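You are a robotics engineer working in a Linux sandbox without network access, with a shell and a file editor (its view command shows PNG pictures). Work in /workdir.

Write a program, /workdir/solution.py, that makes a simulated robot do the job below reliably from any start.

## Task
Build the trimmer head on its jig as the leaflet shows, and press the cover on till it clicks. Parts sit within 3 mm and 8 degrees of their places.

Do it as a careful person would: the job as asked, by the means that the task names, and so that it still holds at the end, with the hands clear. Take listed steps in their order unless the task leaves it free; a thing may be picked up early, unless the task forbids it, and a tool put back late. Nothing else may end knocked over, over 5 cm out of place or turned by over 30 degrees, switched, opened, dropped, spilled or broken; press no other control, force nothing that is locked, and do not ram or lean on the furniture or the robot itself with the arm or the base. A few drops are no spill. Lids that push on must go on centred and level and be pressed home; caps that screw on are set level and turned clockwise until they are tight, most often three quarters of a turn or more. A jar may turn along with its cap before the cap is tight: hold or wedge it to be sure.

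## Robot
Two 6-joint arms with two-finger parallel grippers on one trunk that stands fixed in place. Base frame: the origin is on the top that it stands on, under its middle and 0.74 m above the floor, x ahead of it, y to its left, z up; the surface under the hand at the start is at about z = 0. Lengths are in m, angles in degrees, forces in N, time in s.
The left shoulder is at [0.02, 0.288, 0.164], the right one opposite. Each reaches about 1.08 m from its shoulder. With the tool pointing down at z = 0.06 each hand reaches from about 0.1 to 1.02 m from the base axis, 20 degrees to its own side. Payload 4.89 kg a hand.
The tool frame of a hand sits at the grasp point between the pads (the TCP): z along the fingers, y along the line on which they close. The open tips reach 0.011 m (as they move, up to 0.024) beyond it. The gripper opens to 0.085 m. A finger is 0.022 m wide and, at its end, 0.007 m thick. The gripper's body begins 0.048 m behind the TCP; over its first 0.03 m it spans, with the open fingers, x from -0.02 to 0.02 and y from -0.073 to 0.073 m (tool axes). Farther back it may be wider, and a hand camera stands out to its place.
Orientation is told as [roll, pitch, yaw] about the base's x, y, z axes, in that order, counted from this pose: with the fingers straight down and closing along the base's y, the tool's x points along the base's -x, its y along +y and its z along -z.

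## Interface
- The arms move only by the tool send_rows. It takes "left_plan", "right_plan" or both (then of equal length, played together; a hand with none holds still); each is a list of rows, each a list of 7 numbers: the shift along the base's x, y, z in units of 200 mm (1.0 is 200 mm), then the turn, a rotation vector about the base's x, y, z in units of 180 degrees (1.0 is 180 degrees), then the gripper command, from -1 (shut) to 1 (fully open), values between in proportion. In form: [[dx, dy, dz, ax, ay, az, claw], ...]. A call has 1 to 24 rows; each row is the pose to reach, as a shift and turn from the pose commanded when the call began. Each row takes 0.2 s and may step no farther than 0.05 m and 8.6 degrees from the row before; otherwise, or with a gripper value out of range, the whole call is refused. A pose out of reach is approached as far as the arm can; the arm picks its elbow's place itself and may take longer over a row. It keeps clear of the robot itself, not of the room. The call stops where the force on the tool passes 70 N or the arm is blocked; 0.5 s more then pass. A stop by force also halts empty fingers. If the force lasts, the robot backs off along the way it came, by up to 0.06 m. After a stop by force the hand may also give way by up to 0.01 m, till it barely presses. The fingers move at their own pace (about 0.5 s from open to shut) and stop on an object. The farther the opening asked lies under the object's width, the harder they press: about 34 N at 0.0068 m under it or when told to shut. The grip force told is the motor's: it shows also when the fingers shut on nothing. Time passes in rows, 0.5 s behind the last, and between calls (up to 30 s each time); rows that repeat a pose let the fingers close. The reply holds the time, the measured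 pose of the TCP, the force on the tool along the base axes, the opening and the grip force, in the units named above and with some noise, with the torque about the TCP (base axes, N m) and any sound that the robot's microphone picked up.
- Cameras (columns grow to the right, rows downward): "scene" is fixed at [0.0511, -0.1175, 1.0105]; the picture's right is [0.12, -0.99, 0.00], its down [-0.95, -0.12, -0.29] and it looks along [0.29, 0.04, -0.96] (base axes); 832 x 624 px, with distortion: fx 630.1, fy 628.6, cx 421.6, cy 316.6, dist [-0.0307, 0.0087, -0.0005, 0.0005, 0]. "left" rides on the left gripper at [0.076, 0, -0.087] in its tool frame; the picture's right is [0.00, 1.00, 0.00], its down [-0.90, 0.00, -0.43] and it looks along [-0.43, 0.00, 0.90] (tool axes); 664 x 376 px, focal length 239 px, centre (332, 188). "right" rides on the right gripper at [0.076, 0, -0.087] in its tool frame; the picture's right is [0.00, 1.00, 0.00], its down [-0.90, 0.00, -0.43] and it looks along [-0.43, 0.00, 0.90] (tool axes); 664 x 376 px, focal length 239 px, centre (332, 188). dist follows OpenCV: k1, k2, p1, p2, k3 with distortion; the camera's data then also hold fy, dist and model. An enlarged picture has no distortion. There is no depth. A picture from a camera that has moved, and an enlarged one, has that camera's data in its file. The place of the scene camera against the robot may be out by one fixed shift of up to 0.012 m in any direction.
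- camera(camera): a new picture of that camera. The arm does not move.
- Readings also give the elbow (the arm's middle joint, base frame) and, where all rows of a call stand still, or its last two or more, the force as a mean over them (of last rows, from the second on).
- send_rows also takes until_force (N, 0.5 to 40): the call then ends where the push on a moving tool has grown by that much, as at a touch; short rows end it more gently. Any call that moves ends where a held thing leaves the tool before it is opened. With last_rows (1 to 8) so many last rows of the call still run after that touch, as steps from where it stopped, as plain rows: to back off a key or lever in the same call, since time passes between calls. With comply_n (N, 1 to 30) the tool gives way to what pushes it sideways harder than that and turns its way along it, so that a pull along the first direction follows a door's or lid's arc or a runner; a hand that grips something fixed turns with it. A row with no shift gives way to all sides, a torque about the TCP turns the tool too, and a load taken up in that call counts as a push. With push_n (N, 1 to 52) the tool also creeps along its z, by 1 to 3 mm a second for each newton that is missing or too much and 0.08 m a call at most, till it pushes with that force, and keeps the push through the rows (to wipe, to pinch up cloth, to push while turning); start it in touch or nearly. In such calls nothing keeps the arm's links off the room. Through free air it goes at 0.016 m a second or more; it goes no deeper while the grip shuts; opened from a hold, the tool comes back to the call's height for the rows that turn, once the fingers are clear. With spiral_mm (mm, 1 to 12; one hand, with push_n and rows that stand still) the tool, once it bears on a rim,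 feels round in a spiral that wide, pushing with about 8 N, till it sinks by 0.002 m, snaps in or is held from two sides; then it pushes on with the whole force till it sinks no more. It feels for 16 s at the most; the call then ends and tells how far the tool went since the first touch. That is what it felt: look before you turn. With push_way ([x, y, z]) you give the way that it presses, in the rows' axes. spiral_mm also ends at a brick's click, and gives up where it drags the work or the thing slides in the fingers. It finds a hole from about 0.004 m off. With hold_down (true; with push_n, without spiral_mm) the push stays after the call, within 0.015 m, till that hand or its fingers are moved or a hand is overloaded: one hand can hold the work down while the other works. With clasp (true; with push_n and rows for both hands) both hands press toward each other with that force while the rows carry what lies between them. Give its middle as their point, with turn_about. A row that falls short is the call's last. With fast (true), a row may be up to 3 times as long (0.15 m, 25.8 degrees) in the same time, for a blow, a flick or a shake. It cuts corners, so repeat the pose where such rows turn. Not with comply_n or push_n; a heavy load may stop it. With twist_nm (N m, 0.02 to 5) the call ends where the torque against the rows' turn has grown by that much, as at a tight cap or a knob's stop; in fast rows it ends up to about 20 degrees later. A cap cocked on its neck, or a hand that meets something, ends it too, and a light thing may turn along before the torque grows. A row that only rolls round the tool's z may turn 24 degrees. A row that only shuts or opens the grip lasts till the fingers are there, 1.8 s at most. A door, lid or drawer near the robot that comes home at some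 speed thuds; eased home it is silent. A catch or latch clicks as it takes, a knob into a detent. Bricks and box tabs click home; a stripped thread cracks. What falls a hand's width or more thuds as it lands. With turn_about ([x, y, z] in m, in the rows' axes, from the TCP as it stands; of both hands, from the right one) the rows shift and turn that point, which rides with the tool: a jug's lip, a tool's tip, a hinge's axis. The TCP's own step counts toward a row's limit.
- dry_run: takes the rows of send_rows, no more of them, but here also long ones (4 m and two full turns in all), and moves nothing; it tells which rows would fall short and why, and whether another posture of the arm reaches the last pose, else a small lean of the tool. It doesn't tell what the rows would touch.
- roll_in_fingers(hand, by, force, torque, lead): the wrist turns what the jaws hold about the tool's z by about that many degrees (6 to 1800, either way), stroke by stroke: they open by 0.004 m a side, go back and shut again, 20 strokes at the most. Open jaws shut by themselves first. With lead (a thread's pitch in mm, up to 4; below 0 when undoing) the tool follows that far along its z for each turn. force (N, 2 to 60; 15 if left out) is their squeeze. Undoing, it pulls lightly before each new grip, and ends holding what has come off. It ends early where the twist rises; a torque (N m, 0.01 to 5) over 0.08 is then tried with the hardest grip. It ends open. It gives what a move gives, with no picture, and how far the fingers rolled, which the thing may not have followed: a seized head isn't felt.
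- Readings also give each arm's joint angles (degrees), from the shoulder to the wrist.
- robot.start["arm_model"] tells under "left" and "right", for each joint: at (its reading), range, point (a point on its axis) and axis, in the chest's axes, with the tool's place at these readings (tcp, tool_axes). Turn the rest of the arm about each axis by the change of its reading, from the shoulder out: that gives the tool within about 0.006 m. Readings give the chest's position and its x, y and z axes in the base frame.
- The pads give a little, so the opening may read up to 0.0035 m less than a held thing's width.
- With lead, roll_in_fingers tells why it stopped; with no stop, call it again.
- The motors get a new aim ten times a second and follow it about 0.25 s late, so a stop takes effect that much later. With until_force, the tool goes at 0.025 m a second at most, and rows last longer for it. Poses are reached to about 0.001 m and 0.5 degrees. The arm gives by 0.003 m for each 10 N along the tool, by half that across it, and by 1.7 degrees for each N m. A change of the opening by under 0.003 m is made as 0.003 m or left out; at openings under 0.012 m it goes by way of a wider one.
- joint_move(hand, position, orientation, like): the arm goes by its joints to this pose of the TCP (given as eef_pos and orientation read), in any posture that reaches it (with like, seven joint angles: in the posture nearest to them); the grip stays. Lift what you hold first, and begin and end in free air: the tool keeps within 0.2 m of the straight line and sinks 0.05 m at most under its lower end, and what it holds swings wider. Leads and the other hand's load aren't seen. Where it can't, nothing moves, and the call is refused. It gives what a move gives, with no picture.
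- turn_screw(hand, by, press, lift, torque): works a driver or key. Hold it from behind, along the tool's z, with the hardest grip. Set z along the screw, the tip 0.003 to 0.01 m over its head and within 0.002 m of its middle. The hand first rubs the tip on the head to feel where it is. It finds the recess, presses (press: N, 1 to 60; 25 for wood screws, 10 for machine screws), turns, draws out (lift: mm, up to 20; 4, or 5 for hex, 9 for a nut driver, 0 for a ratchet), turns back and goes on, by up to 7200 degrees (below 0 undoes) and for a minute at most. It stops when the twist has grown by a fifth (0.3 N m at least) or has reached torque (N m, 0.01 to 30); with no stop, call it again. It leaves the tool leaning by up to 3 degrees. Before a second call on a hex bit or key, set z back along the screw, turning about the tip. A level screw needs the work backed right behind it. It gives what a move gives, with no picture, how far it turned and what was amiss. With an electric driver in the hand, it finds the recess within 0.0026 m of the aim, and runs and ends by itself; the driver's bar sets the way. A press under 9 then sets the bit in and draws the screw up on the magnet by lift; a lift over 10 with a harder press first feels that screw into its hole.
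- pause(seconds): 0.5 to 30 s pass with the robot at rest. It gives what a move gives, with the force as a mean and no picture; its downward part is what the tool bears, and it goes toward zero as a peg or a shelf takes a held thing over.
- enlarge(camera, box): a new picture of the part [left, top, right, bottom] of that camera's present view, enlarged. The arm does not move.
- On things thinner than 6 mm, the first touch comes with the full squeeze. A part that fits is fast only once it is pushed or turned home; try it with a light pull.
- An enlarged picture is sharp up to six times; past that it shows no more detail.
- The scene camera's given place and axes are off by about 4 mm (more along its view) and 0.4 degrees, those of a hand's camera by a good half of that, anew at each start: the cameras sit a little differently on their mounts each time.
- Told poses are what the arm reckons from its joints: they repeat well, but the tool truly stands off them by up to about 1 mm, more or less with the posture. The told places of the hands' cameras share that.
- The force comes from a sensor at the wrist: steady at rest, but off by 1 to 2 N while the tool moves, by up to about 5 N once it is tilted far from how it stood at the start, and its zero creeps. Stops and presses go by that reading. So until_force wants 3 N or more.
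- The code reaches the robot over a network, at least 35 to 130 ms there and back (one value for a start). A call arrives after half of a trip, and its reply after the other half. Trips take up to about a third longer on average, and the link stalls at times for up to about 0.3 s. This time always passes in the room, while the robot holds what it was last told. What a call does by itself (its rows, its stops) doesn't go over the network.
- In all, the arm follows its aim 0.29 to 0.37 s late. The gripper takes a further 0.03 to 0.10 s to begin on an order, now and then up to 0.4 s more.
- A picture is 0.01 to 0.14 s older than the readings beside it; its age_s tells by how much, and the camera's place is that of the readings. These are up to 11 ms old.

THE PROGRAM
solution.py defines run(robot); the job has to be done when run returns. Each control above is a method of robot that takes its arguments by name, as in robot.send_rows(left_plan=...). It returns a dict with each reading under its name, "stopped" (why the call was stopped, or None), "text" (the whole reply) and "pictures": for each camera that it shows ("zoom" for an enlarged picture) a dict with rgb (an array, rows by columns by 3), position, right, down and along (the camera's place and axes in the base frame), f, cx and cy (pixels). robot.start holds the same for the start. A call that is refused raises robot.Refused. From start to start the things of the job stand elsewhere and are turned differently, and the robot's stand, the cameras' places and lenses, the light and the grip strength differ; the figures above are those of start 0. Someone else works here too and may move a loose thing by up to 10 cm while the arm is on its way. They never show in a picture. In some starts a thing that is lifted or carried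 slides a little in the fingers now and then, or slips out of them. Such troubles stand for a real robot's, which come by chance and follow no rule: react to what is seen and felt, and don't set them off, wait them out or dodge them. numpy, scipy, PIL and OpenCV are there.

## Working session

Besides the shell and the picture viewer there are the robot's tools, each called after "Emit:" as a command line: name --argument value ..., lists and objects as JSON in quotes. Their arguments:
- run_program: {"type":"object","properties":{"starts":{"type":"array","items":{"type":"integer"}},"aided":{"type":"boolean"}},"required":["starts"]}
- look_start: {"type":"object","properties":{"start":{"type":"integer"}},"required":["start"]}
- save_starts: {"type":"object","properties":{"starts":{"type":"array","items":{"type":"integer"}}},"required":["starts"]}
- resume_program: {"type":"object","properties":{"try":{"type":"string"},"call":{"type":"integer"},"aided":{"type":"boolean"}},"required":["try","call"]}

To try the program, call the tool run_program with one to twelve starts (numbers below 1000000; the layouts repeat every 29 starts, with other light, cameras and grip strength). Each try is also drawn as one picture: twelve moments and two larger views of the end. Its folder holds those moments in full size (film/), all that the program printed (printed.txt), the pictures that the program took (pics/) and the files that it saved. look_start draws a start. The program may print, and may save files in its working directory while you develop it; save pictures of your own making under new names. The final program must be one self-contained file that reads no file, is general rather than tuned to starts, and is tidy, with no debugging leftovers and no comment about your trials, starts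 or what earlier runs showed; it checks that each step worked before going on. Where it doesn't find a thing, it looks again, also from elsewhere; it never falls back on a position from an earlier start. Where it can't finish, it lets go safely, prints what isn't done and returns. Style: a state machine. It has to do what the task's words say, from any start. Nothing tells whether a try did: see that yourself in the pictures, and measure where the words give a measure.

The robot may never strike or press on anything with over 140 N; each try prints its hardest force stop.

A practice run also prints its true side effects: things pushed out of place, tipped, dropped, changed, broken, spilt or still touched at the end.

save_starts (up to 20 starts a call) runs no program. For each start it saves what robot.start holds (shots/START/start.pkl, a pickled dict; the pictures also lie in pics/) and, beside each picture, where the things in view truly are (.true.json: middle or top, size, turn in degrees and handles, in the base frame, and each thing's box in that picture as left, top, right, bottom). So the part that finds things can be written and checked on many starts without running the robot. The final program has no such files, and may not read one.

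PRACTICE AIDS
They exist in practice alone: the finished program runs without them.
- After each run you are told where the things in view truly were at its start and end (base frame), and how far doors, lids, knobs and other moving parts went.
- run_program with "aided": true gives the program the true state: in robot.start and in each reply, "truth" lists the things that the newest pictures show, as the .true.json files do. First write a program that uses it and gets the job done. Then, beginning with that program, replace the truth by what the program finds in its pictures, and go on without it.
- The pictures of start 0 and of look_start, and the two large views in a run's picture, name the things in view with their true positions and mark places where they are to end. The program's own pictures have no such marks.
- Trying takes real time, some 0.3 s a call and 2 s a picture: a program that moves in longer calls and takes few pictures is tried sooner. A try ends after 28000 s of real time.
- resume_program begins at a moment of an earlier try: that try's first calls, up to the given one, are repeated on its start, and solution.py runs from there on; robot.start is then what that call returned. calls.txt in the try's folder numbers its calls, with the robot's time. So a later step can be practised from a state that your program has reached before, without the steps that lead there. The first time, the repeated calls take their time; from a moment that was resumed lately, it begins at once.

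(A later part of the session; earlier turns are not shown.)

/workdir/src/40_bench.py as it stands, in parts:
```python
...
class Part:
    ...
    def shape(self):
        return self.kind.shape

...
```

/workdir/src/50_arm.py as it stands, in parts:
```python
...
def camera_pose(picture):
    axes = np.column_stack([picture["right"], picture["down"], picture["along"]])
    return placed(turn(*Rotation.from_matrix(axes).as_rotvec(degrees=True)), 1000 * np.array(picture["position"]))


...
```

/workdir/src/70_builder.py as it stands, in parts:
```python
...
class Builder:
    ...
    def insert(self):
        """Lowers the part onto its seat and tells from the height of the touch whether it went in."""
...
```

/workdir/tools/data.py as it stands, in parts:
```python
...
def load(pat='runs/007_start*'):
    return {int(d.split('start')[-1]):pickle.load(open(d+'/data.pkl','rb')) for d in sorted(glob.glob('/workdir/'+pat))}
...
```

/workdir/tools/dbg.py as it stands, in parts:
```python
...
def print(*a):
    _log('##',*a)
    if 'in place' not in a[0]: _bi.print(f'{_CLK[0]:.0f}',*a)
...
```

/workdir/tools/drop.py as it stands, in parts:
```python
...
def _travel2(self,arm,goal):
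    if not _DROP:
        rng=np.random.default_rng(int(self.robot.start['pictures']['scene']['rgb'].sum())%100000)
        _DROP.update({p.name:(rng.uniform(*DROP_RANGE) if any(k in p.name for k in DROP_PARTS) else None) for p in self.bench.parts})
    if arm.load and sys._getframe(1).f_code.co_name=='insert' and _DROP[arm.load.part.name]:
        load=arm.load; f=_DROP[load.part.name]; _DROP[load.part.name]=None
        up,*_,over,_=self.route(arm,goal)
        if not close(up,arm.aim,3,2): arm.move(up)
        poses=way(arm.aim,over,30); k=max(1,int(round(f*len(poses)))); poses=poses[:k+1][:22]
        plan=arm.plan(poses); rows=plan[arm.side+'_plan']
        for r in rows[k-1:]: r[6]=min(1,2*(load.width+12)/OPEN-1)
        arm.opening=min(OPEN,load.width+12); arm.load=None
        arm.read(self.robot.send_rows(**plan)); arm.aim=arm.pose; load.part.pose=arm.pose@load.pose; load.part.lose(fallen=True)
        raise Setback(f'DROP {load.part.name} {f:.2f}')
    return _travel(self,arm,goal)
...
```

View /workdir/runs/024_start204/film.png

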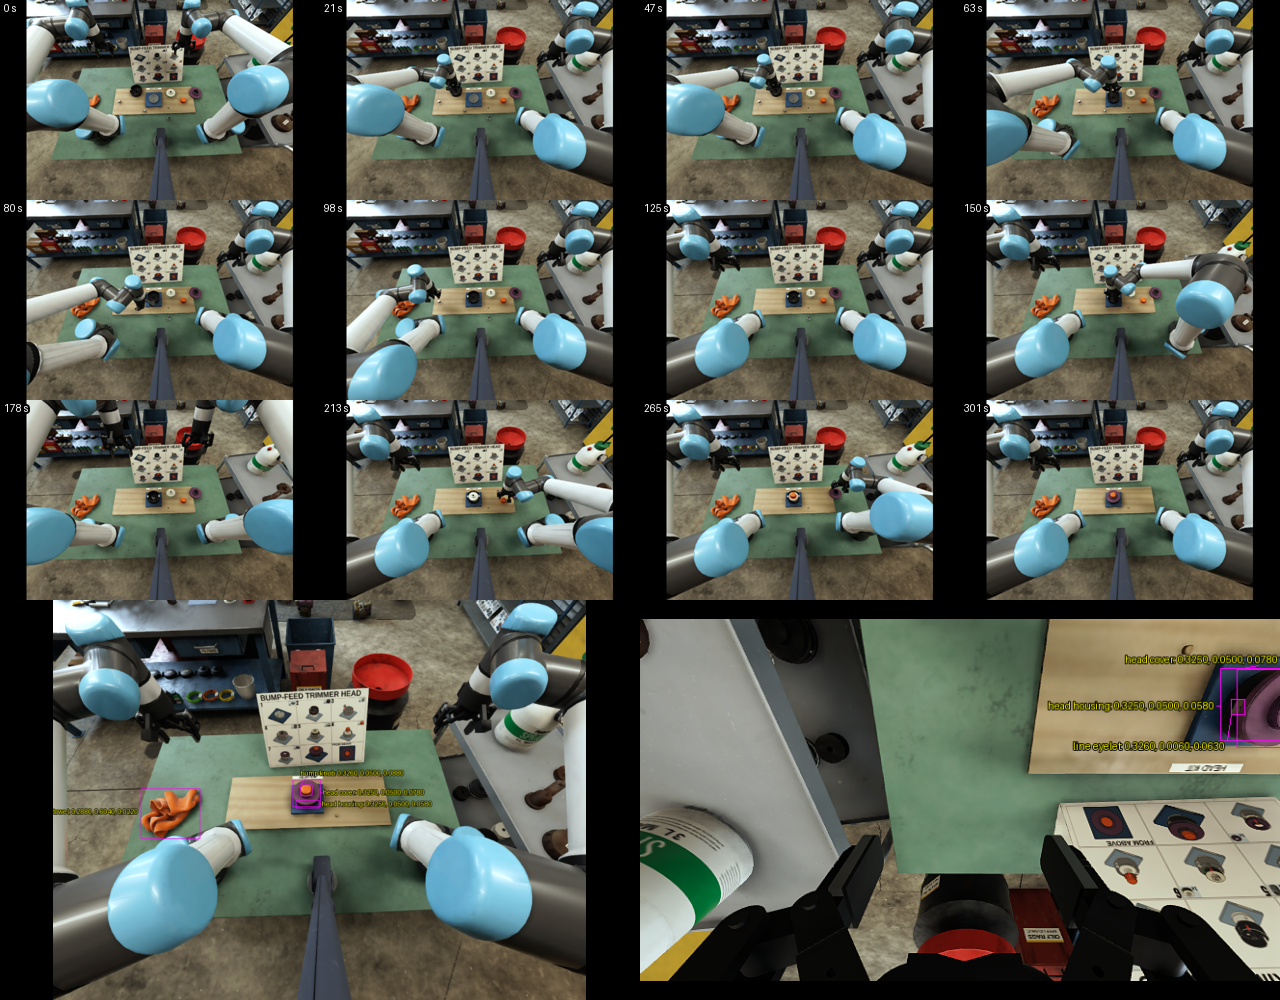

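```bash
cd /workdir && cat > tools/checks.py <<'E'
import sys,glob,json,cv2,numpy as np
# checks.py OUT RUN:jx,jy ... : the close-ups taken straight down on the seats with an empty hand
rows=[]
for a in sys.argv[2:]:
    run,j=a.split(':'); jx,jy=map(float,j.split(','))
    calls=[l.split() for l in open(f'/workdir/runs/{run}/calls.txt')]
    ims=[]
    for f in sorted(glob.glob(f'/workdir/runs/{run}/pics/*_zoom.json')):
        d=json.load(open(f)); p=np.array(d['position'])*1000; n=int(f.split('/')[-1][:3])
        if abs(d['right'][1])>0.999 and abs(d['along'][0]-0.43)<0.03 and abs(p[0]+76-jx)<6 and abs(p[1]-jy)<50 and p[2]<275:
            prev=[c[3] for c in calls[n-5:n-1]]
            if prev==['send_rows']*4: ims.append((n,f))
    row=[]
    for n,f in ims:
        im=cv2.imread(f[:-4]+'png'); h,w=im.shape[:2]; s=min(h,w); im=im[(h-s)//2:(h+s)//2,(w-s)//2:(w+s)//2]
        im=cv2.resize((255*(im/255.)**0.65).astype(np.uint8),(150,150),interpolation=cv2.INTER_AREA)
        cv2.putText(im,f'{run[-3:]} #{n}',(2,11),0,0.38,(0,255,255),1); row.append(im)
    print(run,[n for n,_ in ims]); rows.append(row)
W=max(map(len,rows))
cv2.imwrite(sys.argv[1],np.vstack([np.hstack(r+[np.zeros((150,150,3),np.uint8)]*(W-len(r))) for r in rows]))
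E
python tools/checks.py scratch/c1.png 024_start200:375,0 024_start201:375,0 024_start202:375,100 024_start203:375,0 024_start204:325,50 024_start205:375,50; python tools/checks.py scratch/c2.png 024_start206:375,50 024_start207:325,0 024_start208:375,50 024_start209:375,-50 024_start210:375,50 024_start211:375,50
```

```text
024_start200 [64, 126, 190, 191, 213, 214]
024_start201 [42, 43, 193, 194, 202]
024_start202 [47, 135, 196, 197, 205]
024_start203 [43, 132]
024_start204 [66]
024_start205 [128, 176]
024_start206 [53, 54, 141, 202, 203, 211]
024_start207 [176]
024_start208 [48, 137, 184]
024_start209 [129, 177]
024_start210 [65, 128, 171]
024_start211 [47, 136, 183]
```

View /workdir/scratch/c1.png

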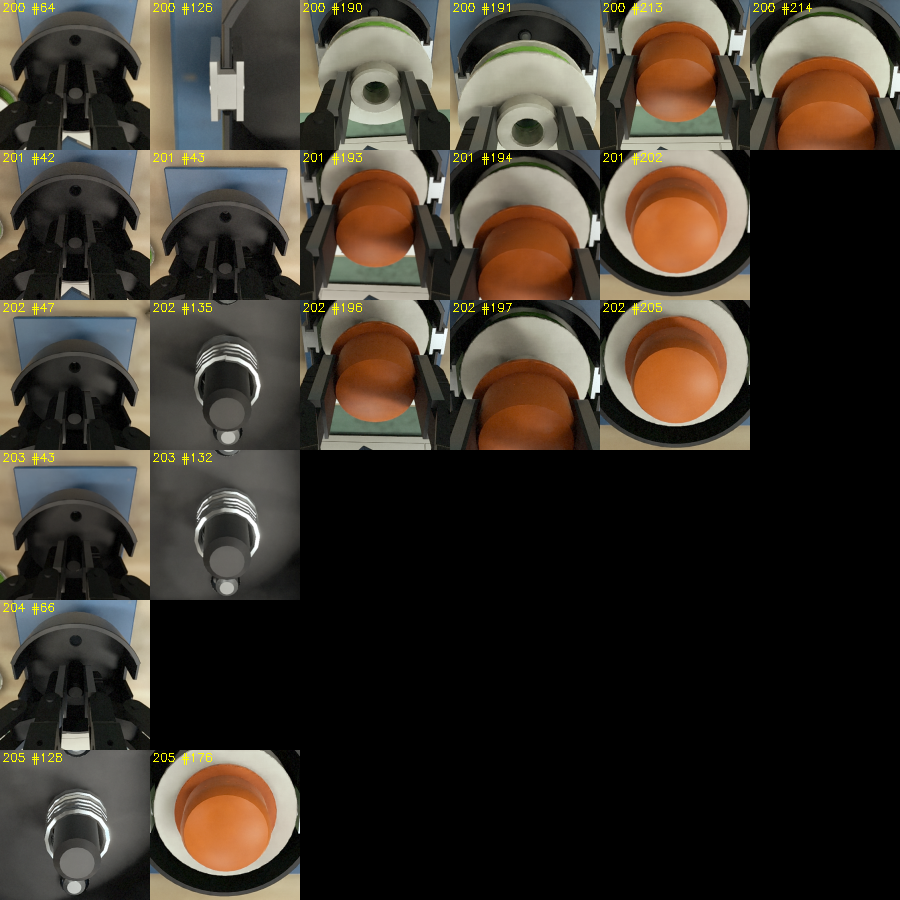

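View /workdir/scratch/c2.png

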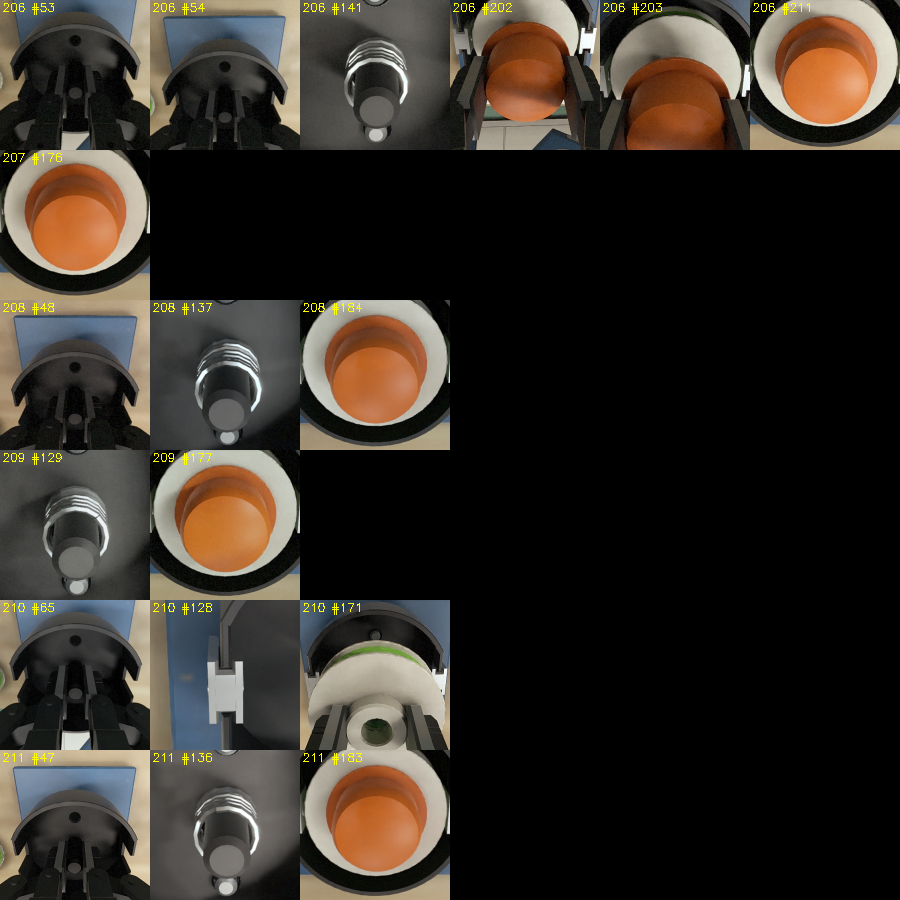

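```bash
cd /workdir && python - <<'E'
import glob,json,numpy as np
run='024_start204'
calls=[l.split() for l in open(f'runs/{run}/calls.txt')]
for f in sorted(glob.glob(f'runs/{run}/pics/*_zoom.json')):
    d=json.load(open(f)); p=np.array(d['position'])*1000; n=int(f.split('/')[-1][:3])
    if p[2]<300 and abs(p[1]-50)<70: print(n,p.round(),np.round(d['right'],2),d['f'],''.join(c[3][0] for c in calls[n-8:n+1]))
E
```

```text
66 [250.  50. 191.] [0. 1. 0.] 392.0 esssssses
67 [250.  50. 191.] [0. 1. 0.] 380.4 ssssssese
76 [250.  48. 229.] [-0.01  1.    0.  ] 594.5 dssessess
83 [197.  51. 171.] [-0.91  0.41  0.  ] 1448.0 ssseessss
87 [197.  50. 128.] [-0.91  0.41  0.01] 1151.0 esssssses
92 [251.  92. 206.] [0. 1. 0.] 986.5 ssesedsse
93 [251.  92. 206.] [0. 1. 0.] 561.1 sesedsses
102 [250.  92. 234.] [ 0.  1. -0.] 1448.0 sessssees
119 [251.   6. 207.] [0.01 1.   0.  ] 975.8 eedssesse
120 [251.   6. 207.] [0.01 1.   0.  ] 561.1 edssesses
128 [250.   5. 234.] [0. 1. 0.] 1425.0 ssseessss
146 [251.  48. 210.] [-0.02  1.    0.01] 1008.7 ssessesss
147 [251.  48. 210.] [-0.02  1.    0.01] 561.1 sessessss
156 [250.  50. 224.] [ 0.  1. -0.] 515.9 dssedseee
157 [250.  50. 224.] [ 0.  1. -0.] 1425.0 ssedseees
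199 [248.  49. 226.] [-0.  1.  0.] 515.9 ssseessss
200 [248.  49. 226.] [-0.  1.  0.] 614.9 sseesssss
208 [250.  49. 238.] [-0.  1.  0.] 513.0 ssesedsse
209 [250.  49. 238.] [-0.  1.  0.] 748.1 sesedsses
224 [250.  50. 214.] [-0.  1.  0.] 586.8 dssdseees
225 [250.  50. 214.] [-0.  1.  0.] 712.5 ssdseeess
233 [250.  49. 259.] [-0.  1.  0.] 975.8 sedssesse
272 [250.  49. 230.] [-0.01  1.    0.  ] 375.6 
273 [250.  49. 230.] [-0.01  1.    0.  ] 623.4 
290 [250.  51. 248.] [ 0.  1. -0.] 571.8 
```

```bash
cd /workdir && cat > tools/checks.py <<'E'
import sys,glob,json,cv2,numpy as np
# checks.py OUT RUN:jx,jy ... : the close-up of each seat check
rows=[]
for a in sys.argv[2:]:
    run,j=a.split(':'); jx,jy=map(float,j.split(','))
    P=[]
    for f in sorted(glob.glob(f'/workdir/runs/{run}/pics/*_zoom.json')):
        d=json.load(open(f)); p=np.array(d['position'])*1000
        if d['right'][1]>0.9995 and abs(p[0]+76-jx)<8: P.append((int(f.split('/')[-1][:3]),f,p,d['f']))
    row=[]; nxt=1e9
    for name,dy,z,fmin in [('cover',0,250,0),('knob',0,260,0),('spool',0,239,0),('spring',0,224,1200),('eye2',-43.5,235,1200),('eye1',43.5,235,1200),('housing',0,230,0)]:
        c=[q for q in P if q[0]<nxt and abs(abs(q[2][1]-jy)-abs(dy))<5 and abs(q[2][2]-z)<3.5 and q[3]>fmin]
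        if not c: row.insert(0,np.zeros((170,170,3),np.uint8)); continue
        n,f=c[-1][:2]; nxt=n-3
        im=cv2.imread(f[:-4]+'png'); h,w=im.shape[:2]; s=min(h,w); im=im[(h-s)//2:(h+s)//2,(w-s)//2:(w+s)//2]
        im=cv2.resize((255*(im/255.)**0.65).astype(np.uint8),(170,170),interpolation=cv2.INTER_AREA)
        cv2.putText(im,f'{run[-3:]} {name} #{n}',(2,11),0,0.38,(0,255,255),1); row.insert(0,im)
    rows.append(np.hstack(row))
cv2.imwrite(sys.argv[1],np.vstack(rows))
E
python tools/checks.py scratch/c1.png 024_start200:375,0 024_start201:375,0 024_start202:375,100 024_start203:375,0 024_start204:325,50 024_start205:375,50; python tools/checks.py scratch/c2.png 024_start206:375,50 024_start207:325,0 024_start208:375,50 024_start209:375,-50 024_start210:375,50 024_start211:375,50
```

```text
(no output)
```

View /workdir/scratch/c1.png

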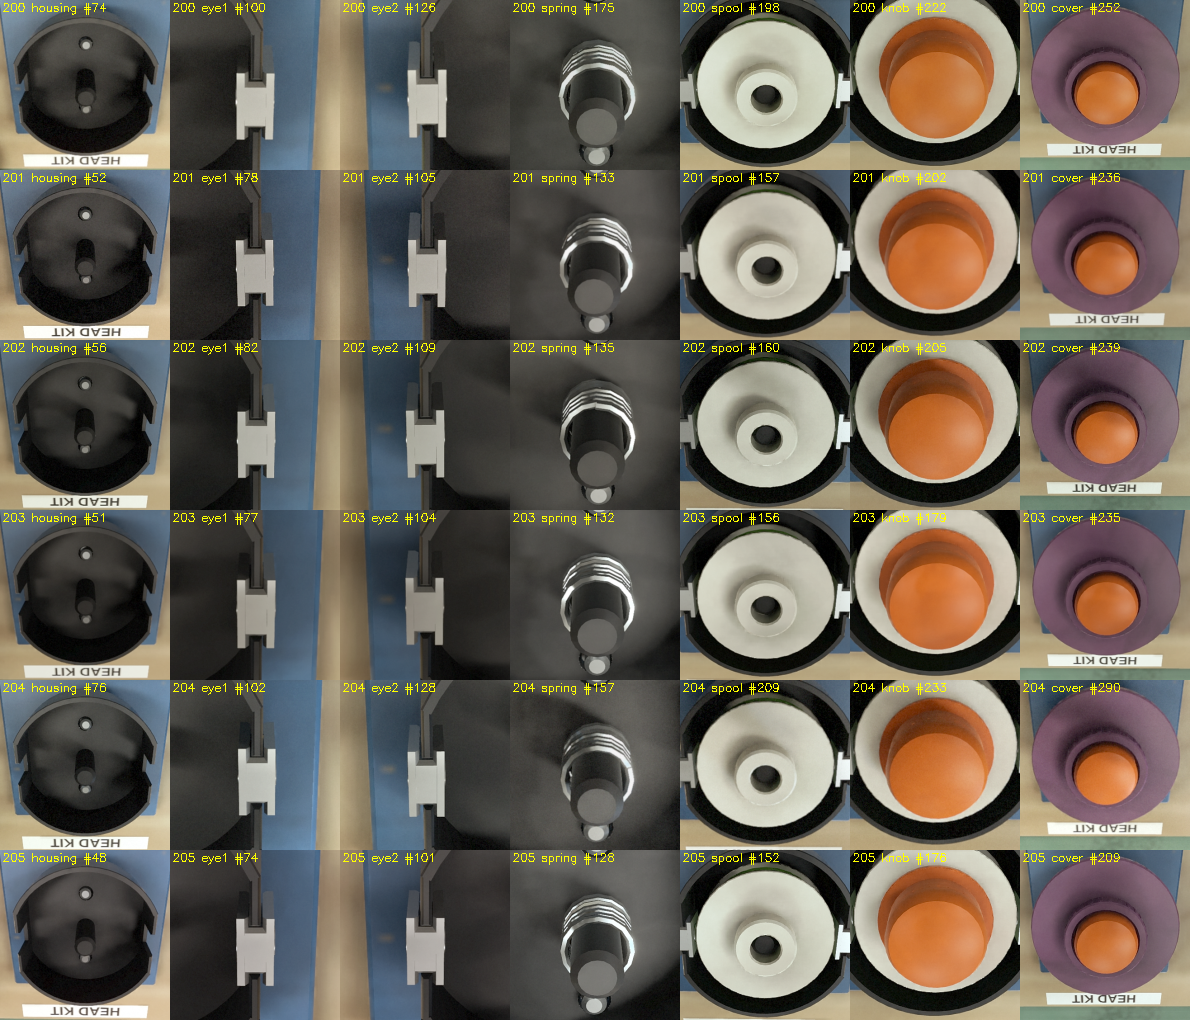

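View /workdir/scratch/c2.png

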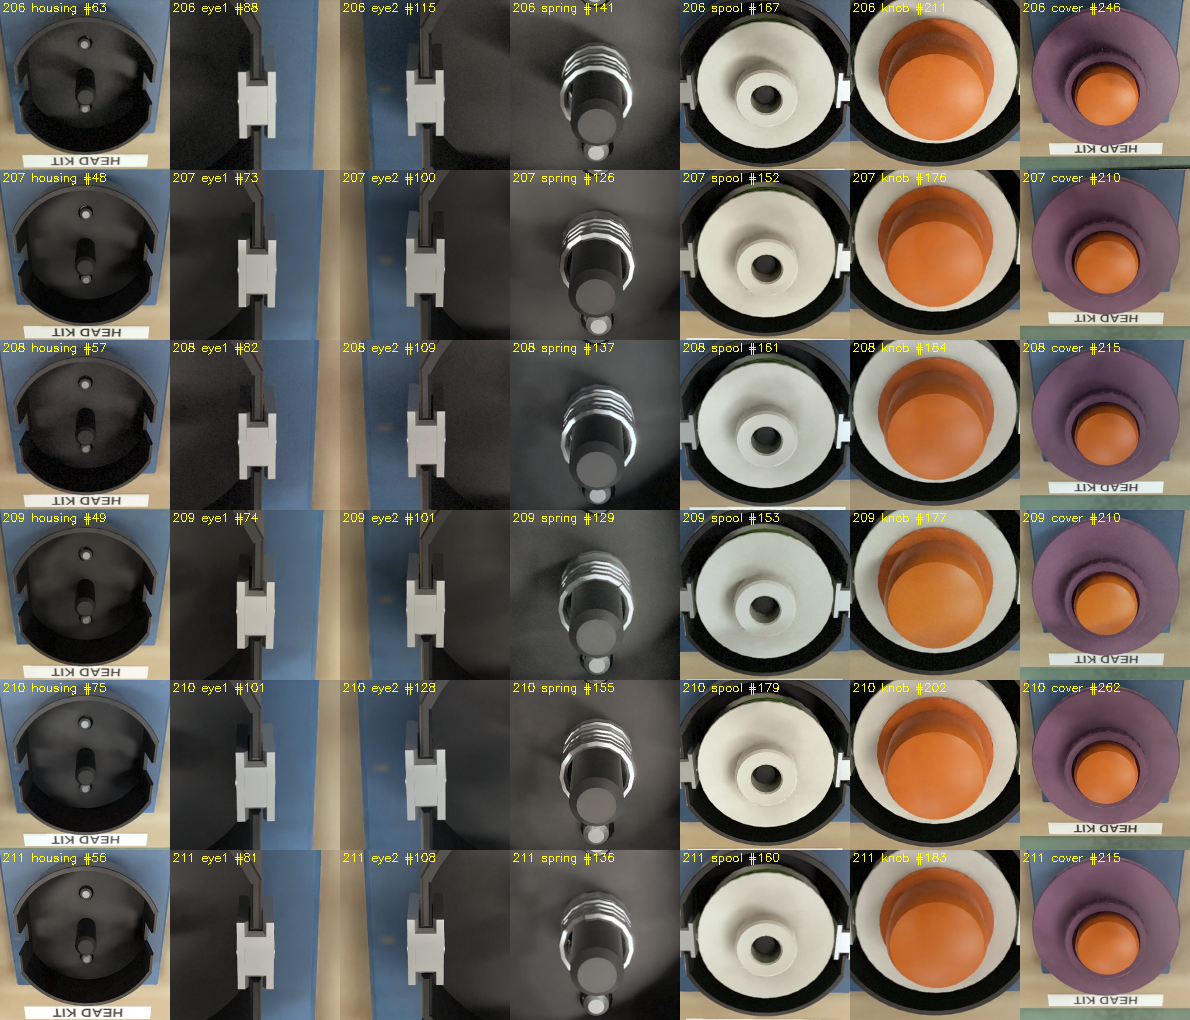

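Emit:
run_program --starts '[212,213,214,215,216,217,218,219,220,221,222,223]'

```text
start 212: the program ran to its end; ended at 218 s after 184 calls; force stops 0; side effects: none; picture: runs/025_start212/film.png
truly, at the start (base frame, m): head housing middle [0.403, 0.145, 0.03], turned 94.0 degrees; line eyelet middle [0.436, 0.236, 0.021], turned -1.0 degrees; line eyelet middle [0.468, 0.222, 0.021], turned 56.0 degrees; feed spring middle [0.291, -0.157, 0.02], turned 82.0 degrees; wound spool middle [0.398, -0.13, 0.028], turned -115.0 degrees; bump knob middle [0.259, 0.054, 0.025], turned -107.0 degrees; head cover middle [0.448, -0.311, 0.022], turned -25.0 degrees; head leaflet middle [0.623, -0.005, 0.133], turned -91.0 degrees; head jig middle [0.375, 0.0, 0.029], turned -90.0 degrees; head kit board middle [0.375, 0.0, 0.009], turned -90.0 degrees
truly, at the end (base frame, m): head housing middle [0.376, 0.0, 0.058], turned 90.0 degrees; line eyelet middle [0.376, -0.044, 0.063], turned -89.0 degrees; line eyelet middle [0.376, 0.043, 0.063], turned 90.0 degrees; bump knob middle [0.376, 0.0, 0.088], turned -106.0 degrees; head cover middle [0.376, 0.0, 0.078], turned -24.0 degrees; towel middle [0.338, 0.554, 0.022], its own corners [[0.307, 0.636, 0.003], [0.23, 0.559, 0.008], [0.449, 0.498, 0.003], [0.395, 0.624, 0.021]], 25% lying open
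the housing is in place
the first eyelet is in place
the second eyelet is in place
the spring is in place
the spool is in place
the knob is in place
the cover is in place
the head is built and its cover has clicked

start 213: the program ran to its end; ended at 232 s after 187 calls; force stops 0; side effects: none; picture: runs/025_start213/film.png
truly, at the start (base frame, m): head housing middle [0.41, 0.155, 0.03], turned -90.0 degrees; line eyelet middle [0.246, 0.089, 0.011], turned -27.0 degrees; line eyelet middle [0.448, 0.243, 0.021], turned -115.0 degrees; feed spring middle [0.269, -0.002, 0.02], turned -12.0 degrees; wound spool middle [0.446, -0.134, 0.028], turned 28.0 degrees; bump knob middle [0.321, -0.273, 0.025], turned 58.0 degrees; head cover middle [0.509, -0.279, 0.02], turned -177.0 degrees; head leaflet middle [0.636, 0.014, 0.133], turned -87.0 degrees
truly, at the end (base frame, m): head housing middle [0.374, 0.0, 0.058], turned -90.0 degrees; line eyelet middle [0.375, -0.044, 0.063], turned -90.0 degrees; bump knob middle [0.375, 0.0, 0.088], turned 58.0 degrees; head cover middle [0.374, 0.0, 0.078], turned -176.0 degrees; towel middle [0.338, 0.554, 0.022], its own corners [[0.307, 0.636, 0.003], [0.23, 0.559, 0.008], [0.449, 0.498, 0.003], [0.395, 0.624, 0.021]], 25% lying open
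the housing is in place
the first eyelet is in place
the second eyelet is in place
the spring is in place
the spool is in place
the knob is in place
the cover is in place
the head is built and its cover has clicked

start 214: the program ran to its end; ended at 297 s after 236 calls; force stops 0; side effects: none; picture: runs/025_start214/film.png
truly, at the start (base frame, m): head housing middle [0.337, 0.243, 0.03], turned -108.0 degrees; line eyelet middle [0.277, 0.369, 0.021], turned 42.0 degrees; line eyelet middle [0.227, 0.189, 0.021], turned -80.0 degrees; feed spring middle [0.152, 0.087, 0.01], turned -109.0 degrees; wound spool middle [0.43, -0.059, 0.028], turned 155.0 degrees; bump knob middle [0.259, -0.015, 0.025], turned 135.0 degrees; head cover middle [0.402, -0.239, 0.02], turned -46.0 degrees; head leaflet middle [0.597, 0.088, 0.133], turned -89.0 degrees; head jig middle [0.325, 0.1, 0.029], turned -90.0 degrees
truly, at the end (base frame, m): head housing middle [0.325, 0.1, 0.058], turned -89.0 degrees; line eyelet middle [0.327, 0.056, 0.063], turned -90.0 degrees; bump knob middle [0.326, 0.1, 0.088], turned 136.0 degrees; head cover middle [0.325, 0.1, 0.078], turned -45.0 degrees; towel middle [0.288, 0.654, 0.022], its own corners [[0.257, 0.736, 0.003], [0.18, 0.659, 0.008], [0.399, 0.598, 0.003], [0.345, 0.724, 0.021]], 25% lying open; head jig middle [0.325, 0.1, 0.029], turned -90.0 degrees; head kit board middle [0.325, 0.1, 0.009], turned -90.0 degrees
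the housing is in place
the first eyelet is in place
the second eyelet is in place
the spring is in place
insert: the spool slipped out of the fingers
inspect: the spool is not where it was
the spool is in place
the knob is in place
the cover is in place
the head is built and its cover has clicked

start 215: the program ran to its end; ended at 229 s after 189 calls; force stops 0; side effects: none; picture: runs/025_start215/film.png
truly, at the start (base frame, m): head housing middle [0.455, 0.22, 0.03], turned 149.0 degrees; line eyelet middle [0.32, 0.212, 0.021], turned -15.0 degrees; line eyelet middle [0.326, 0.268, 0.021], turned -89.0 degrees; feed spring middle [0.268, -0.006, 0.02], turned 72.0 degrees; wound spool middle [0.425, -0.09, 0.028], turned -90.0 degrees; bump knob middle [0.337, -0.245, 0.025], turned 86.0 degrees; head cover middle [0.454, -0.232, 0.023], turned 61.0 degrees; head leaflet middle [0.645, 0.05, 0.133], turned -90.0 degrees; head jig middle [0.375, 0.05, 0.029], turned -90.0 degrees; head kit board middle [0.375, 0.05, 0.009], turned -90.0 degrees
truly, at the end (base frame, m): head housing middle [0.375, 0.05, 0.058], turned 91.0 degrees; line eyelet middle [0.375, 0.094, 0.063], turned -89.0 degrees; line eyelet middle [0.376, 0.007, 0.063], turned -90.0 degrees; wound spool middle [0.376, 0.05, 0.067], turned -90.0 degrees; bump knob middle [0.376, 0.051, 0.088], turned 87.0 degrees; head cover middle [0.375, 0.05, 0.078], turned 61.0 degrees; towel middle [0.338, 0.604, 0.022], its own corners [[0.307, 0.686, 0.003], [0.23, 0.609, 0.008], [0.449, 0.548, 0.003], [0.395, 0.674, 0.021]], 25% lying open
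the housing is in place
the first eyelet is in place
the second eyelet is in place
the spring is in place
the spool is in place
the knob is in place
the cover is in place
the head is built and its cover has clicked

start 216: the program ran to its end; ended at 236 s after 198 calls; force stops 0; side effects: none; picture: runs/025_start216/film.png
truly, at the start (base frame, m): head housing middle [0.419, 0.192, 0.03], turned -107.0 degrees; line eyelet middle [0.278, 0.067, 0.021], turned 112.0 degrees; feed spring middle [0.236, -0.102, 0.01], turned 90.0 degrees; wound spool middle [0.375, -0.151, 0.028], turned -164.0 degrees; bump knob middle [0.351, -0.239, 0.025], turned 95.0 degrees; head cover middle [0.402, -0.355, 0.019], turned 93.0 degrees; head leaflet middle [0.627, 0.045, 0.133], turned -88.0 degrees; head jig middle [0.375, 0.0, 0.029], turned -90.0 degrees; head kit board middle [0.375, 0.0, 0.009], turned -90.0 degrees
truly, at the end (base frame, m): head housing middle [0.375, -0.001, 0.058], turned -90.0 degrees; line eyelet middle [0.375, -0.044, 0.063], turned 90.0 degrees; bump knob middle [0.375, 0.0, 0.088], turned 96.0 degrees; head cover middle [0.375, -0.001, 0.078], turned 94.0 degrees; towel middle [0.338, 0.554, 0.022], its own corners [[0.307, 0.636, 0.003], [0.23, 0.559, 0.008], [0.449, 0.498, 0.003], [0.395, 0.624, 0.021]], 25% lying open
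the housing is in place
the first eyelet is in place
the second eyelet is in place
the spring is in place
the spool is in place
the knob is in place
the cover is in place
the head is built and its cover has clicked

start 217: the program ran to its end; ended at 243 s after 200 calls; force stops 0; side effects: none; picture: runs/025_start217/film.png
truly, at the start (base frame, m): head housing middle [0.421, 0.203, 0.03], turned 92.0 degrees; line eyelet middle [0.33, 0.235, 0.021], turned 38.0 degrees; line eyelet middle [0.333, 0.1, 0.021], turned -178.0 degrees; feed spring middle [0.228, 0.024, 0.01], turned -90.0 degrees; wound spool middle [0.445, -0.167, 0.028], turned 113.0 degrees; bump knob middle [0.322, -0.162, 0.025], turned 145.0 degrees; head cover middle [0.418, -0.342, 0.021], turned -93.0 degrees; head leaflet middle [0.623, -0.107, 0.133], turned -93.0 degrees; head jig middle [0.375, 0.0, 0.029], turned -90.0 degrees; head kit board middle [0.375, 0.0, 0.009], turned -90.0 degrees
truly, at the end (base frame, m): head housing middle [0.375, 0.0, 0.058], turned 90.0 degrees; line eyelet middle [0.376, -0.044, 0.063], turned 90.0 degrees; wound spool middle [0.375, 0.0, 0.067], turned 113.0 degrees; bump knob middle [0.375, 0.0, 0.088], turned 146.0 degrees; head cover middle [0.375, 0.0, 0.078], turned -93.0 degrees; towel middle [0.338, 0.554, 0.022], its own corners [[0.307, 0.636, 0.003], [0.23, 0.559, 0.008], [0.449, 0.498, 0.003], [0.395, 0.624, 0.021]], 25% lying open
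the housing is in place
the first eyelet is in place
the second eyelet is in place
the spring is in place
the spool is in place
the knob is in place
the cover is in place
the head is built and its cover has clicked

start 218: the program ran to its end; ended at 366 s after 284 calls; force stops 0; side effects: none; picture: runs/025_start218/film.png
truly, at the start (base frame, m): head housing middle [0.455, 0.265, 0.03], turned 43.0 degrees; line eyelet middle [0.303, 0.298, 0.021], turned -170.0 degrees; line eyelet middle [0.229, 0.162, 0.01], turned 72.0 degrees; feed spring middle [0.244, 0.064, 0.01], turned 2.0 degrees; wound spool middle [0.425, -0.09, 0.028], turned -90.0 degrees; bump knob middle [0.323, -0.26, 0.025], turned 43.0 degrees; head cover middle [0.458, -0.245, 0.022], turned -141.0 degrees; head leaflet middle [0.645, 0.05, 0.133], turned -90.0 degrees; head jig middle [0.375, 0.05, 0.029], turned -90.0 degrees; head kit board middle [0.375, 0.05, 0.009], turned -90.0 degrees
truly, at the end (base frame, m): head housing middle [0.376, 0.05, 0.058], turned 90.0 degrees; line eyelet middle [0.376, 0.006, 0.063], turned 90.0 degrees; wound spool middle [0.376, 0.05, 0.067], turned -91.0 degrees; bump knob middle [0.376, 0.05, 0.088], turned 45.0 degrees; head cover middle [0.376, 0.05, 0.078], turned -125.0 degrees; towel middle [0.338, 0.604, 0.022], its own corners [[0.307, 0.686, 0.003], [0.23, 0.609, 0.008], [0.449, 0.548, 0.003], [0.395, 0.674, 0.021]], 25% lying open
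inspect: the housing is not where it was
the housing is in place
the first eyelet is in place
the second eyelet is in place
the spring is in place
the spool is in place
insert: the knob slipped out of the fingers
the knob is in place
insert: the cover slipped out of the fingers
the cover is in place
the head is built and its cover has clicked

start 219: the program ran to its end; ended at 247 s after 203 calls; force stops 0; side effects: none; picture: runs/025_start219/film.png
truly, at the start (base frame, m): head housing middle [0.434, 0.184, 0.03], turned -80.0 degrees; line eyelet middle [0.277, 0.102, 0.021], turned -158.0 degrees; line eyelet middle [0.311, 0.16, 0.021], turned -105.0 degrees; feed spring middle [0.229, -0.026, 0.01], turned -93.0 degrees; wound spool middle [0.425, -0.14, 0.028], turned -90.0 degrees; bump knob middle [0.318, -0.155, 0.025], turned -138.0 degrees; head cover middle [0.319, -0.291, 0.023], turned -112.0 degrees; head leaflet middle [0.638, 0.045, 0.133], turned -90.0 degrees; head jig middle [0.375, 0.0, 0.029], turned -90.0 degrees; head kit board middle [0.375, 0.0, 0.009], turned -90.0 degrees
truly, at the end (base frame, m): head housing middle [0.375, 0.0, 0.058], turned -89.0 degrees; line eyelet middle [0.376, -0.044, 0.063], turned -89.0 degrees; wound spool middle [0.375, 0.001, 0.067], turned -92.0 degrees; bump knob middle [0.375, 0.0, 0.088], turned -140.0 degrees; head cover middle [0.375, 0.0, 0.078], turned -114.0 degrees; towel middle [0.338, 0.554, 0.022], its own corners [[0.307, 0.636, 0.003], [0.23, 0.559, 0.008], [0.449, 0.498, 0.003], [0.395, 0.624, 0.021]], 25% lying open
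the housing is in place
the first eyelet is in place
the second eyelet is in place
the spring is in place
the spool is in place
grasp: the knob has been moved
inspect: the knob is not where it was
the knob is in place
the cover is in place
the head is built and its cover has clicked

start 220: the program ran to its end; ended at 220 s after 181 calls; force stops 0; side effects: none; picture: runs/025_start220/film.png
truly, at the start (base frame, m): head housing middle [0.384, 0.231, 0.03], turned 169.0 degrees; line eyelet middle [0.276, 0.214, 0.021], turned 31.0 degrees; line eyelet middle [0.287, 0.325, 0.021], turned -1.0 degrees; feed spring middle [0.157, 0.036, 0.01], turned -94.0 degrees; wound spool middle [0.375, -0.09, 0.028], turned -90.0 degrees; bump knob middle [0.256, -0.125, 0.025], turned 176.0 degrees; head cover middle [0.369, -0.27, 0.023], turned -74.0 degrees; head leaflet middle [0.577, 0.018, 0.133], turned -85.0 degrees; head jig middle [0.325, 0.05, 0.029], turned -90.0 degrees; head kit board middle [0.325, 0.05, 0.009], turned -90.0 degrees
truly, at the end (base frame, m): head housing middle [0.325, 0.05, 0.058], turned 90.0 degrees; line eyelet middle [0.326, 0.006, 0.063], turned 90.0 degrees; wound spool middle [0.326, 0.05, 0.067], turned -90.0 degrees; bump knob middle [0.326, 0.05, 0.088], turned 176.0 degrees; head cover middle [0.325, 0.05, 0.078], turned -74.0 degrees; towel middle [0.288, 0.604, 0.022], its own corners [[0.257, 0.686, 0.003], [0.18, 0.609, 0.008], [0.399, 0.548, 0.003], [0.345, 0.674, 0.021]], 25% lying open
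the housing is in place
the first eyelet is in place
the second eyelet is in place
the spring is in place
the spool is in place
the knob is in place
the cover is in place
the head is built and its cover has clicked

start 221: the program ran to its end; ended at 233 s after 181 calls; force stops 0; side effects: none; picture: runs/025_start221/film.png
truly, at the start (base frame, m): head housing middle [0.4, 0.166, 0.03], turned -9.0 degrees; line eyelet middle [0.309, 0.266, 0.021], turned -17.0 degrees; line eyelet middle [0.219, 0.048, 0.021], turned 119.0 degrees; feed spring middle [0.169, -0.142, 0.01], turned 77.0 degrees; wound spool middle [0.451, -0.076, 0.027], turned -90.0 degrees; bump knob middle [0.273, -0.271, 0.025], turned 119.0 degrees; head cover middle [0.399, -0.273, 0.023], turned -70.0 degrees; head leaflet middle [0.595, 0.0, 0.133], turned -90.0 degrees; head jig middle [0.325, 0.0, 0.029], turned -90.0 degrees; head kit board middle [0.325, 0.0, 0.009], turned -90.0 degrees
truly, at the end (base frame, m): head housing middle [0.325, 0.0, 0.058], turned -90.0 degrees; line eyelet middle [0.326, -0.044, 0.063], turned -90.0 degrees; wound spool middle [0.325, 0.0, 0.067], turned -90.0 degrees; bump knob middle [0.325, 0.0, 0.088], turned 119.0 degrees; head cover middle [0.325, 0.0, 0.078], turned -70.0 degrees; towel middle [0.288, 0.554, 0.022], its own corners [[0.257, 0.636, 0.003], [0.18, 0.559, 0.008], [0.399, 0.498, 0.003], [0.345, 0.624, 0.021]], 25% lying open
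the housing is in place
the first eyelet is in place
the second eyelet is in place
the spring is in place
the spool is in place
the knob is in place
the cover is in place
the head is built and its cover has clicked

start 222: the program ran to its end; ended at 228 s after 186 calls; force stops 0; side effects: none; picture: runs/025_start222/film.png
truly, at the start (base frame, m): head housing middle [0.47, 0.266, 0.03], turned -115.0 degrees; line eyelet middle [0.288, 0.098, 0.021], turned -150.0 degrees; line eyelet middle [0.324, -0.05, 0.021], turned 128.0 degrees; feed spring middle [0.223, -0.044, 0.01], turned 12.0 degrees; wound spool middle [0.477, -0.107, 0.028], turned -144.0 degrees; bump knob middle [0.324, -0.203, 0.025], turned 14.0 degrees; head cover middle [0.479, -0.283, 0.019], turned -44.0 degrees; head leaflet middle [0.645, 0.05, 0.133], turned -90.0 degrees; head jig middle [0.375, 0.05, 0.029], turned -90.0 degrees; head kit board middle [0.375, 0.05, 0.009], turned -90.0 degrees
truly, at the end (base frame, m): head housing middle [0.376, 0.05, 0.058], turned -90.0 degrees; line eyelet middle [0.376, 0.006, 0.063], turned 90.0 degrees; wound spool middle [0.376, 0.05, 0.067], turned -143.0 degrees; bump knob middle [0.376, 0.05, 0.088], turned 15.0 degrees; head cover middle [0.376, 0.05, 0.078], turned -43.0 degrees; towel middle [0.338, 0.604, 0.022], its own corners [[0.307, 0.686, 0.003], [0.23, 0.609, 0.008], [0.449, 0.548, 0.003], [0.395, 0.674, 0.021]], 25% lying open
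the housing is in place
the first eyelet is in place
the second eyelet is in place
the spring is in place
the spool is in place
the knob is in place
the cover is in place
the head is built and its cover has clicked

start 223: the program ran to its end; ended at 279 s after 236 calls; force stops 0; side effects: none; picture: runs/025_start223/film.png
truly, at the start (base frame, m): head housing middle [0.469, 0.249, 0.03], turned -173.0 degrees; line eyelet middle [0.305, 0.213, 0.021], turned -81.0 degrees; line eyelet middle [0.335, 0.174, 0.021], turned 149.0 degrees; feed spring middle [0.279, 0.077, 0.02], turned -173.0 degrees; wound spool middle [0.401, -0.087, 0.028], turned -90.0 degrees; bump knob middle [0.315, -0.165, 0.025], turned -90.0 degrees; head cover middle [0.457, -0.27, 0.021], turned 75.0 degrees; head leaflet middle [0.648, 0.093, 0.133], turned -88.0 degrees
truly, at the end (base frame, m): head housing middle [0.375, 0.05, 0.058], turned -90.0 degrees; line eyelet middle [0.376, 0.006, 0.063], turned -89.0 degrees; wound spool middle [0.375, 0.05, 0.067], turned -90.0 degrees; bump knob middle [0.375, 0.051, 0.088], turned -90.0 degrees; head cover middle [0.375, 0.05, 0.078], turned 78.0 degrees; towel middle [0.338, 0.604, 0.022], its own corners [[0.307, 0.686, 0.003], [0.23, 0.609, 0.008], [0.449, 0.548, 0.003], [0.395, 0.674, 0.021]], 25% lying open
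the housing is in place
the first eyelet is in place
the second eyelet is in place
the spring is in place
the spool is in place
the knob is in place
insert: the cover slipped out of the fingers
the cover is in place
the head is built and its cover has clicked
```

Emit:
run_program --starts '[224,225,226,227,228]'

```text
start 224: the program ran to its end; ended at 255 s after 220 calls; force stops 0; side effects: none; picture: runs/026_start224/film.png
truly, at the start (base frame, m): head housing middle [0.466, 0.195, 0.03], turned -139.0 degrees; line eyelet middle [0.348, 0.241, 0.021], turned 123.0 degrees; line eyelet middle [0.333, 0.096, 0.021], turned -90.0 degrees; feed spring middle [0.258, -0.174, 0.02], turned 49.0 degrees; wound spool middle [0.449, -0.16, 0.028], turned 2.0 degrees; bump knob middle [0.331, -0.208, 0.025], turned -135.0 degrees; head cover middle [0.428, -0.35, 0.02], turned 113.0 degrees; head leaflet middle [0.645, 0.0, 0.133], turned -90.0 degrees; head jig middle [0.375, 0.0, 0.029], turned -90.0 degrees; head kit board middle [0.375, 0.0, 0.009], turned -90.0 degrees
truly, at the end (base frame, m): head housing middle [0.375, 0.0, 0.058], turned -90.0 degrees; line eyelet middle [0.375, -0.044, 0.063], turned 90.0 degrees; wound spool middle [0.376, 0.0, 0.067], turned 3.0 degrees; bump knob middle [0.376, 0.0, 0.088], turned -134.0 degrees; head cover middle [0.375, 0.0, 0.078], turned 119.0 degrees; towel middle [0.338, 0.554, 0.022], its own corners [[0.307, 0.636, 0.003], [0.23, 0.559, 0.008], [0.449, 0.498, 0.003], [0.395, 0.624, 0.021]], 25% lying open
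the housing is in place
the first eyelet is in place
the second eyelet is in place
the spring is in place
the spool is in place
the knob is in place
insert: the cover slipped out of the fingers
inspect: the cover is not where it was
the cover is in place
the head is built and its cover has clicked

start 225: the program ran to its end; ended at 229 s after 183 calls; force stops 0; side effects: none; picture: runs/026_start225/film.png
truly, at the start (base frame, m): head housing middle [0.387, 0.26, 0.03], turned -76.0 degrees; line eyelet middle [0.186, 0.161, 0.011], turned 97.0 degrees; line eyelet middle [0.293, 0.258, 0.021], turned -36.0 degrees; feed spring middle [0.163, -0.045, 0.01], turned -167.0 degrees; wound spool middle [0.341, -0.041, 0.028], turned 156.0 degrees; bump knob middle [0.441, -0.124, 0.025], turned 82.0 degrees; head cover middle [0.297, -0.229, 0.022], turned -120.0 degrees; head leaflet middle [0.591, 0.074, 0.133], turned -90.0 degrees; head jig middle [0.325, 0.1, 0.029], turned -90.0 degrees; head kit board middle [0.325, 0.1, 0.009], turned -90.0 degrees
truly, at the end (base frame, m): head housing middle [0.325, 0.1, 0.058], turned -89.0 degrees; line eyelet middle [0.326, 0.057, 0.063], turned 91.0 degrees; wound spool middle [0.325, 0.1, 0.067], turned 154.0 degrees; bump knob middle [0.325, 0.1, 0.088], turned 80.0 degrees; head cover middle [0.325, 0.1, 0.078], turned -118.0 degrees; towel middle [0.288, 0.654, 0.022], its own corners [[0.257, 0.736, 0.003], [0.18, 0.659, 0.008], [0.399, 0.598, 0.003], [0.345, 0.724, 0.021]], 25% lying open; head jig middle [0.325, 0.1, 0.029], turned -90.0 degrees; head kit board middle [0.325, 0.1, 0.009], turned -90.0 degrees
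the housing is in place
the first eyelet is in place
the second eyelet is in place
the spring is in place
the spool is in place
the knob is in place
the cover is in place
the head is built and its cover has clicked

start 226: the program ran to its end; ended at 224 s after 181 calls; force stops 0; side effects: none; picture: runs/026_start226/film.png
truly, at the start (base frame, m): head housing middle [0.353, 0.242, 0.03], turned 11.0 degrees; line eyelet middle [0.213, 0.133, 0.021], turned -150.0 degrees; line eyelet middle [0.269, 0.299, 0.021], turned 172.0 degrees; feed spring middle [0.206, 0.066, 0.02], turned -30.0 degrees; wound spool middle [0.333, -0.07, 0.028], turned 84.0 degrees; bump knob middle [0.265, -0.165, 0.025], turned -90.0 degrees; head cover middle [0.31, -0.293, 0.021], turned -89.0 degrees; head leaflet middle [0.579, 0.068, 0.133], turned -87.0 degrees; head jig middle [0.325, 0.05, 0.029], turned -90.0 degrees; head kit board middle [0.325, 0.05, 0.009], turned -90.0 degrees
truly, at the end (base frame, m): head housing middle [0.325, 0.05, 0.058], turned 90.0 degrees; line eyelet middle [0.325, 0.006, 0.063], turned 90.0 degrees; bump knob middle [0.325, 0.05, 0.088], turned -93.0 degrees; head cover middle [0.325, 0.05, 0.078], turned -88.0 degrees
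the housing is in place
the first eyelet is in place
the second eyelet is in place
the spring is in place
the spool is in place
the knob is in place
the cover is in place
the head is built and its cover has clicked

start 227: the program ran to its end; ended at 214 s after 191 calls; force stops 0; side effects: none; picture: runs/026_start227/film.png
truly, at the start (base frame, m): head housing middle [0.41, 0.155, 0.03], turned -90.0 degrees; line eyelet middle [0.421, 0.229, 0.021], turned 0.0 degrees; line eyelet middle [0.319, 0.114, 0.021], turned 76.0 degrees; feed spring middle [0.213, -0.025, 0.01], turned -25.0 degrees; wound spool middle [0.425, -0.14, 0.028], turned -90.0 degrees; bump knob middle [0.311, -0.174, 0.025], turned 27.0 degrees; head cover middle [0.423, -0.319, 0.023], turned 47.0 degrees; head leaflet middle [0.65, -0.055, 0.133], turned -89.0 degrees; head jig middle [0.375, 0.0, 0.029], turned -90.0 degrees; head kit board middle [0.375, 0.0, 0.009], turned -90.0 degrees
truly, at the end (base frame, m): head housing middle [0.375, 0.0, 0.058], turned -90.0 degrees; line eyelet middle [0.376, -0.044, 0.063], turned 90.0 degrees; wound spool middle [0.375, 0.0, 0.067], turned -89.0 degrees; bump knob middle [0.376, 0.0, 0.088], turned 27.0 degrees; head cover middle [0.375, 0.0, 0.078], turned 48.0 degrees; towel middle [0.338, 0.554, 0.022], its own corners [[0.307, 0.636, 0.003], [0.23, 0.559, 0.008], [0.449, 0.498, 0.003], [0.395, 0.624, 0.021]], 25% lying open
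the housing is in place
the first eyelet is in place
the second eyelet is in place
the spring is in place
the spool is in place
the knob is in place
the cover is in place
the head is built and its cover has clicked

start 228: the program ran to its end; ended at 297 s after 230 calls; force stops 0; side effects: none; picture: runs/026_start228/film.png
truly, at the start (base frame, m): head housing middle [0.412, 0.213, 0.03], turned 112.0 degrees; line eyelet middle [0.213, 0.101, 0.021], turned 125.0 degrees; line eyelet middle [0.325, 0.277, 0.021], turned -28.0 degrees; feed spring middle [0.181, 0.026, 0.01], turned -92.0 degrees; wound spool middle [0.432, -0.14, 0.028], turned 18.0 degrees; bump knob middle [0.276, -0.201, 0.025], turned 130.0 degrees; head cover middle [0.404, -0.286, 0.023], turned 123.0 degrees; head leaflet middle [0.597, 0.009, 0.133], turned -91.0 degrees
truly, at the end (base frame, m): head housing middle [0.325, -0.001, 0.058], turned 90.0 degrees; line eyelet middle [0.326, -0.044, 0.063], turned -90.0 degrees; wound spool middle [0.325, 0.0, 0.067], turned 19.0 degrees; bump knob middle [0.325, 0.0, 0.088], turned 131.0 degrees; head cover middle [0.325, -0.001, 0.078], turned 124.0 degrees; towel middle [0.288, 0.554, 0.022], its own corners [[0.257, 0.636, 0.003], [0.18, 0.559, 0.008], [0.399, 0.498, 0.003], [0.345, 0.624, 0.021]], 25% lying open
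the housing is in place
the first eyelet is in place
the second eyelet is in place
set_down: the spring slipped out of the fingers
the spring is in place
the spool is in place
the knob is in place
the cover is in place
the head is built and its cover has clicked
```

```bash
cd /workdir && python tools/checks.py scratch/c1.png 025_start212:375,0 025_start213:375,0 025_start214:325,100 025_start215:375,50 025_start216:375,0 025_start217:375,0; python tools/checks.py scratch/c2.png 025_start218:375,50 025_start219:375,0 025_start220:325,50 025_start221:325,0 025_start222:375,50 025_start223:375,50; python tools/checks.py scratch/c3.png 026_start224:375,0 026_start225:325,100 026_start226:325,50 026_start227:375,0 026_start228:325,0; md5sum solution.py runs/026_start228/solution.py runs/024_start200/solution.py; grep -c "slipped" runs/02[456]_*/printed.txt | grep -v ":0"; echo; grep -l -E "moved|not where" runs/02[456]_*/printed.txt
```

```text
f5f42cdfb4d7d4266a653877cd1ee9a5  solution.py
f5f42cdfb4d7d4266a653877cd1ee9a5  runs/026_start228/solution.py
f5f42cdfb4d7d4266a653877cd1ee9a5  runs/024_start200/solution.py
runs/024_start203/printed.txt:1
runs/024_start204/printed.txt:3
runs/024_start210/printed.txt:2
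runs/025_start214/printed.txt:1
runs/025_start218/printed.txt:2
runs/025_start223/printed.txt:1
runs/026_start224/printed.txt:1
runs/026_start228/printed.txt:1

runs/024_start200/printed.txt
runs/024_start201/printed.txt
runs/024_start202/printed.txt
runs/024_start206/printed.txt
runs/025_start214/printed.txt
runs/025_start218/printed.txt
runs/025_start219/printed.txt
runs/026_start224/printed.txt
```

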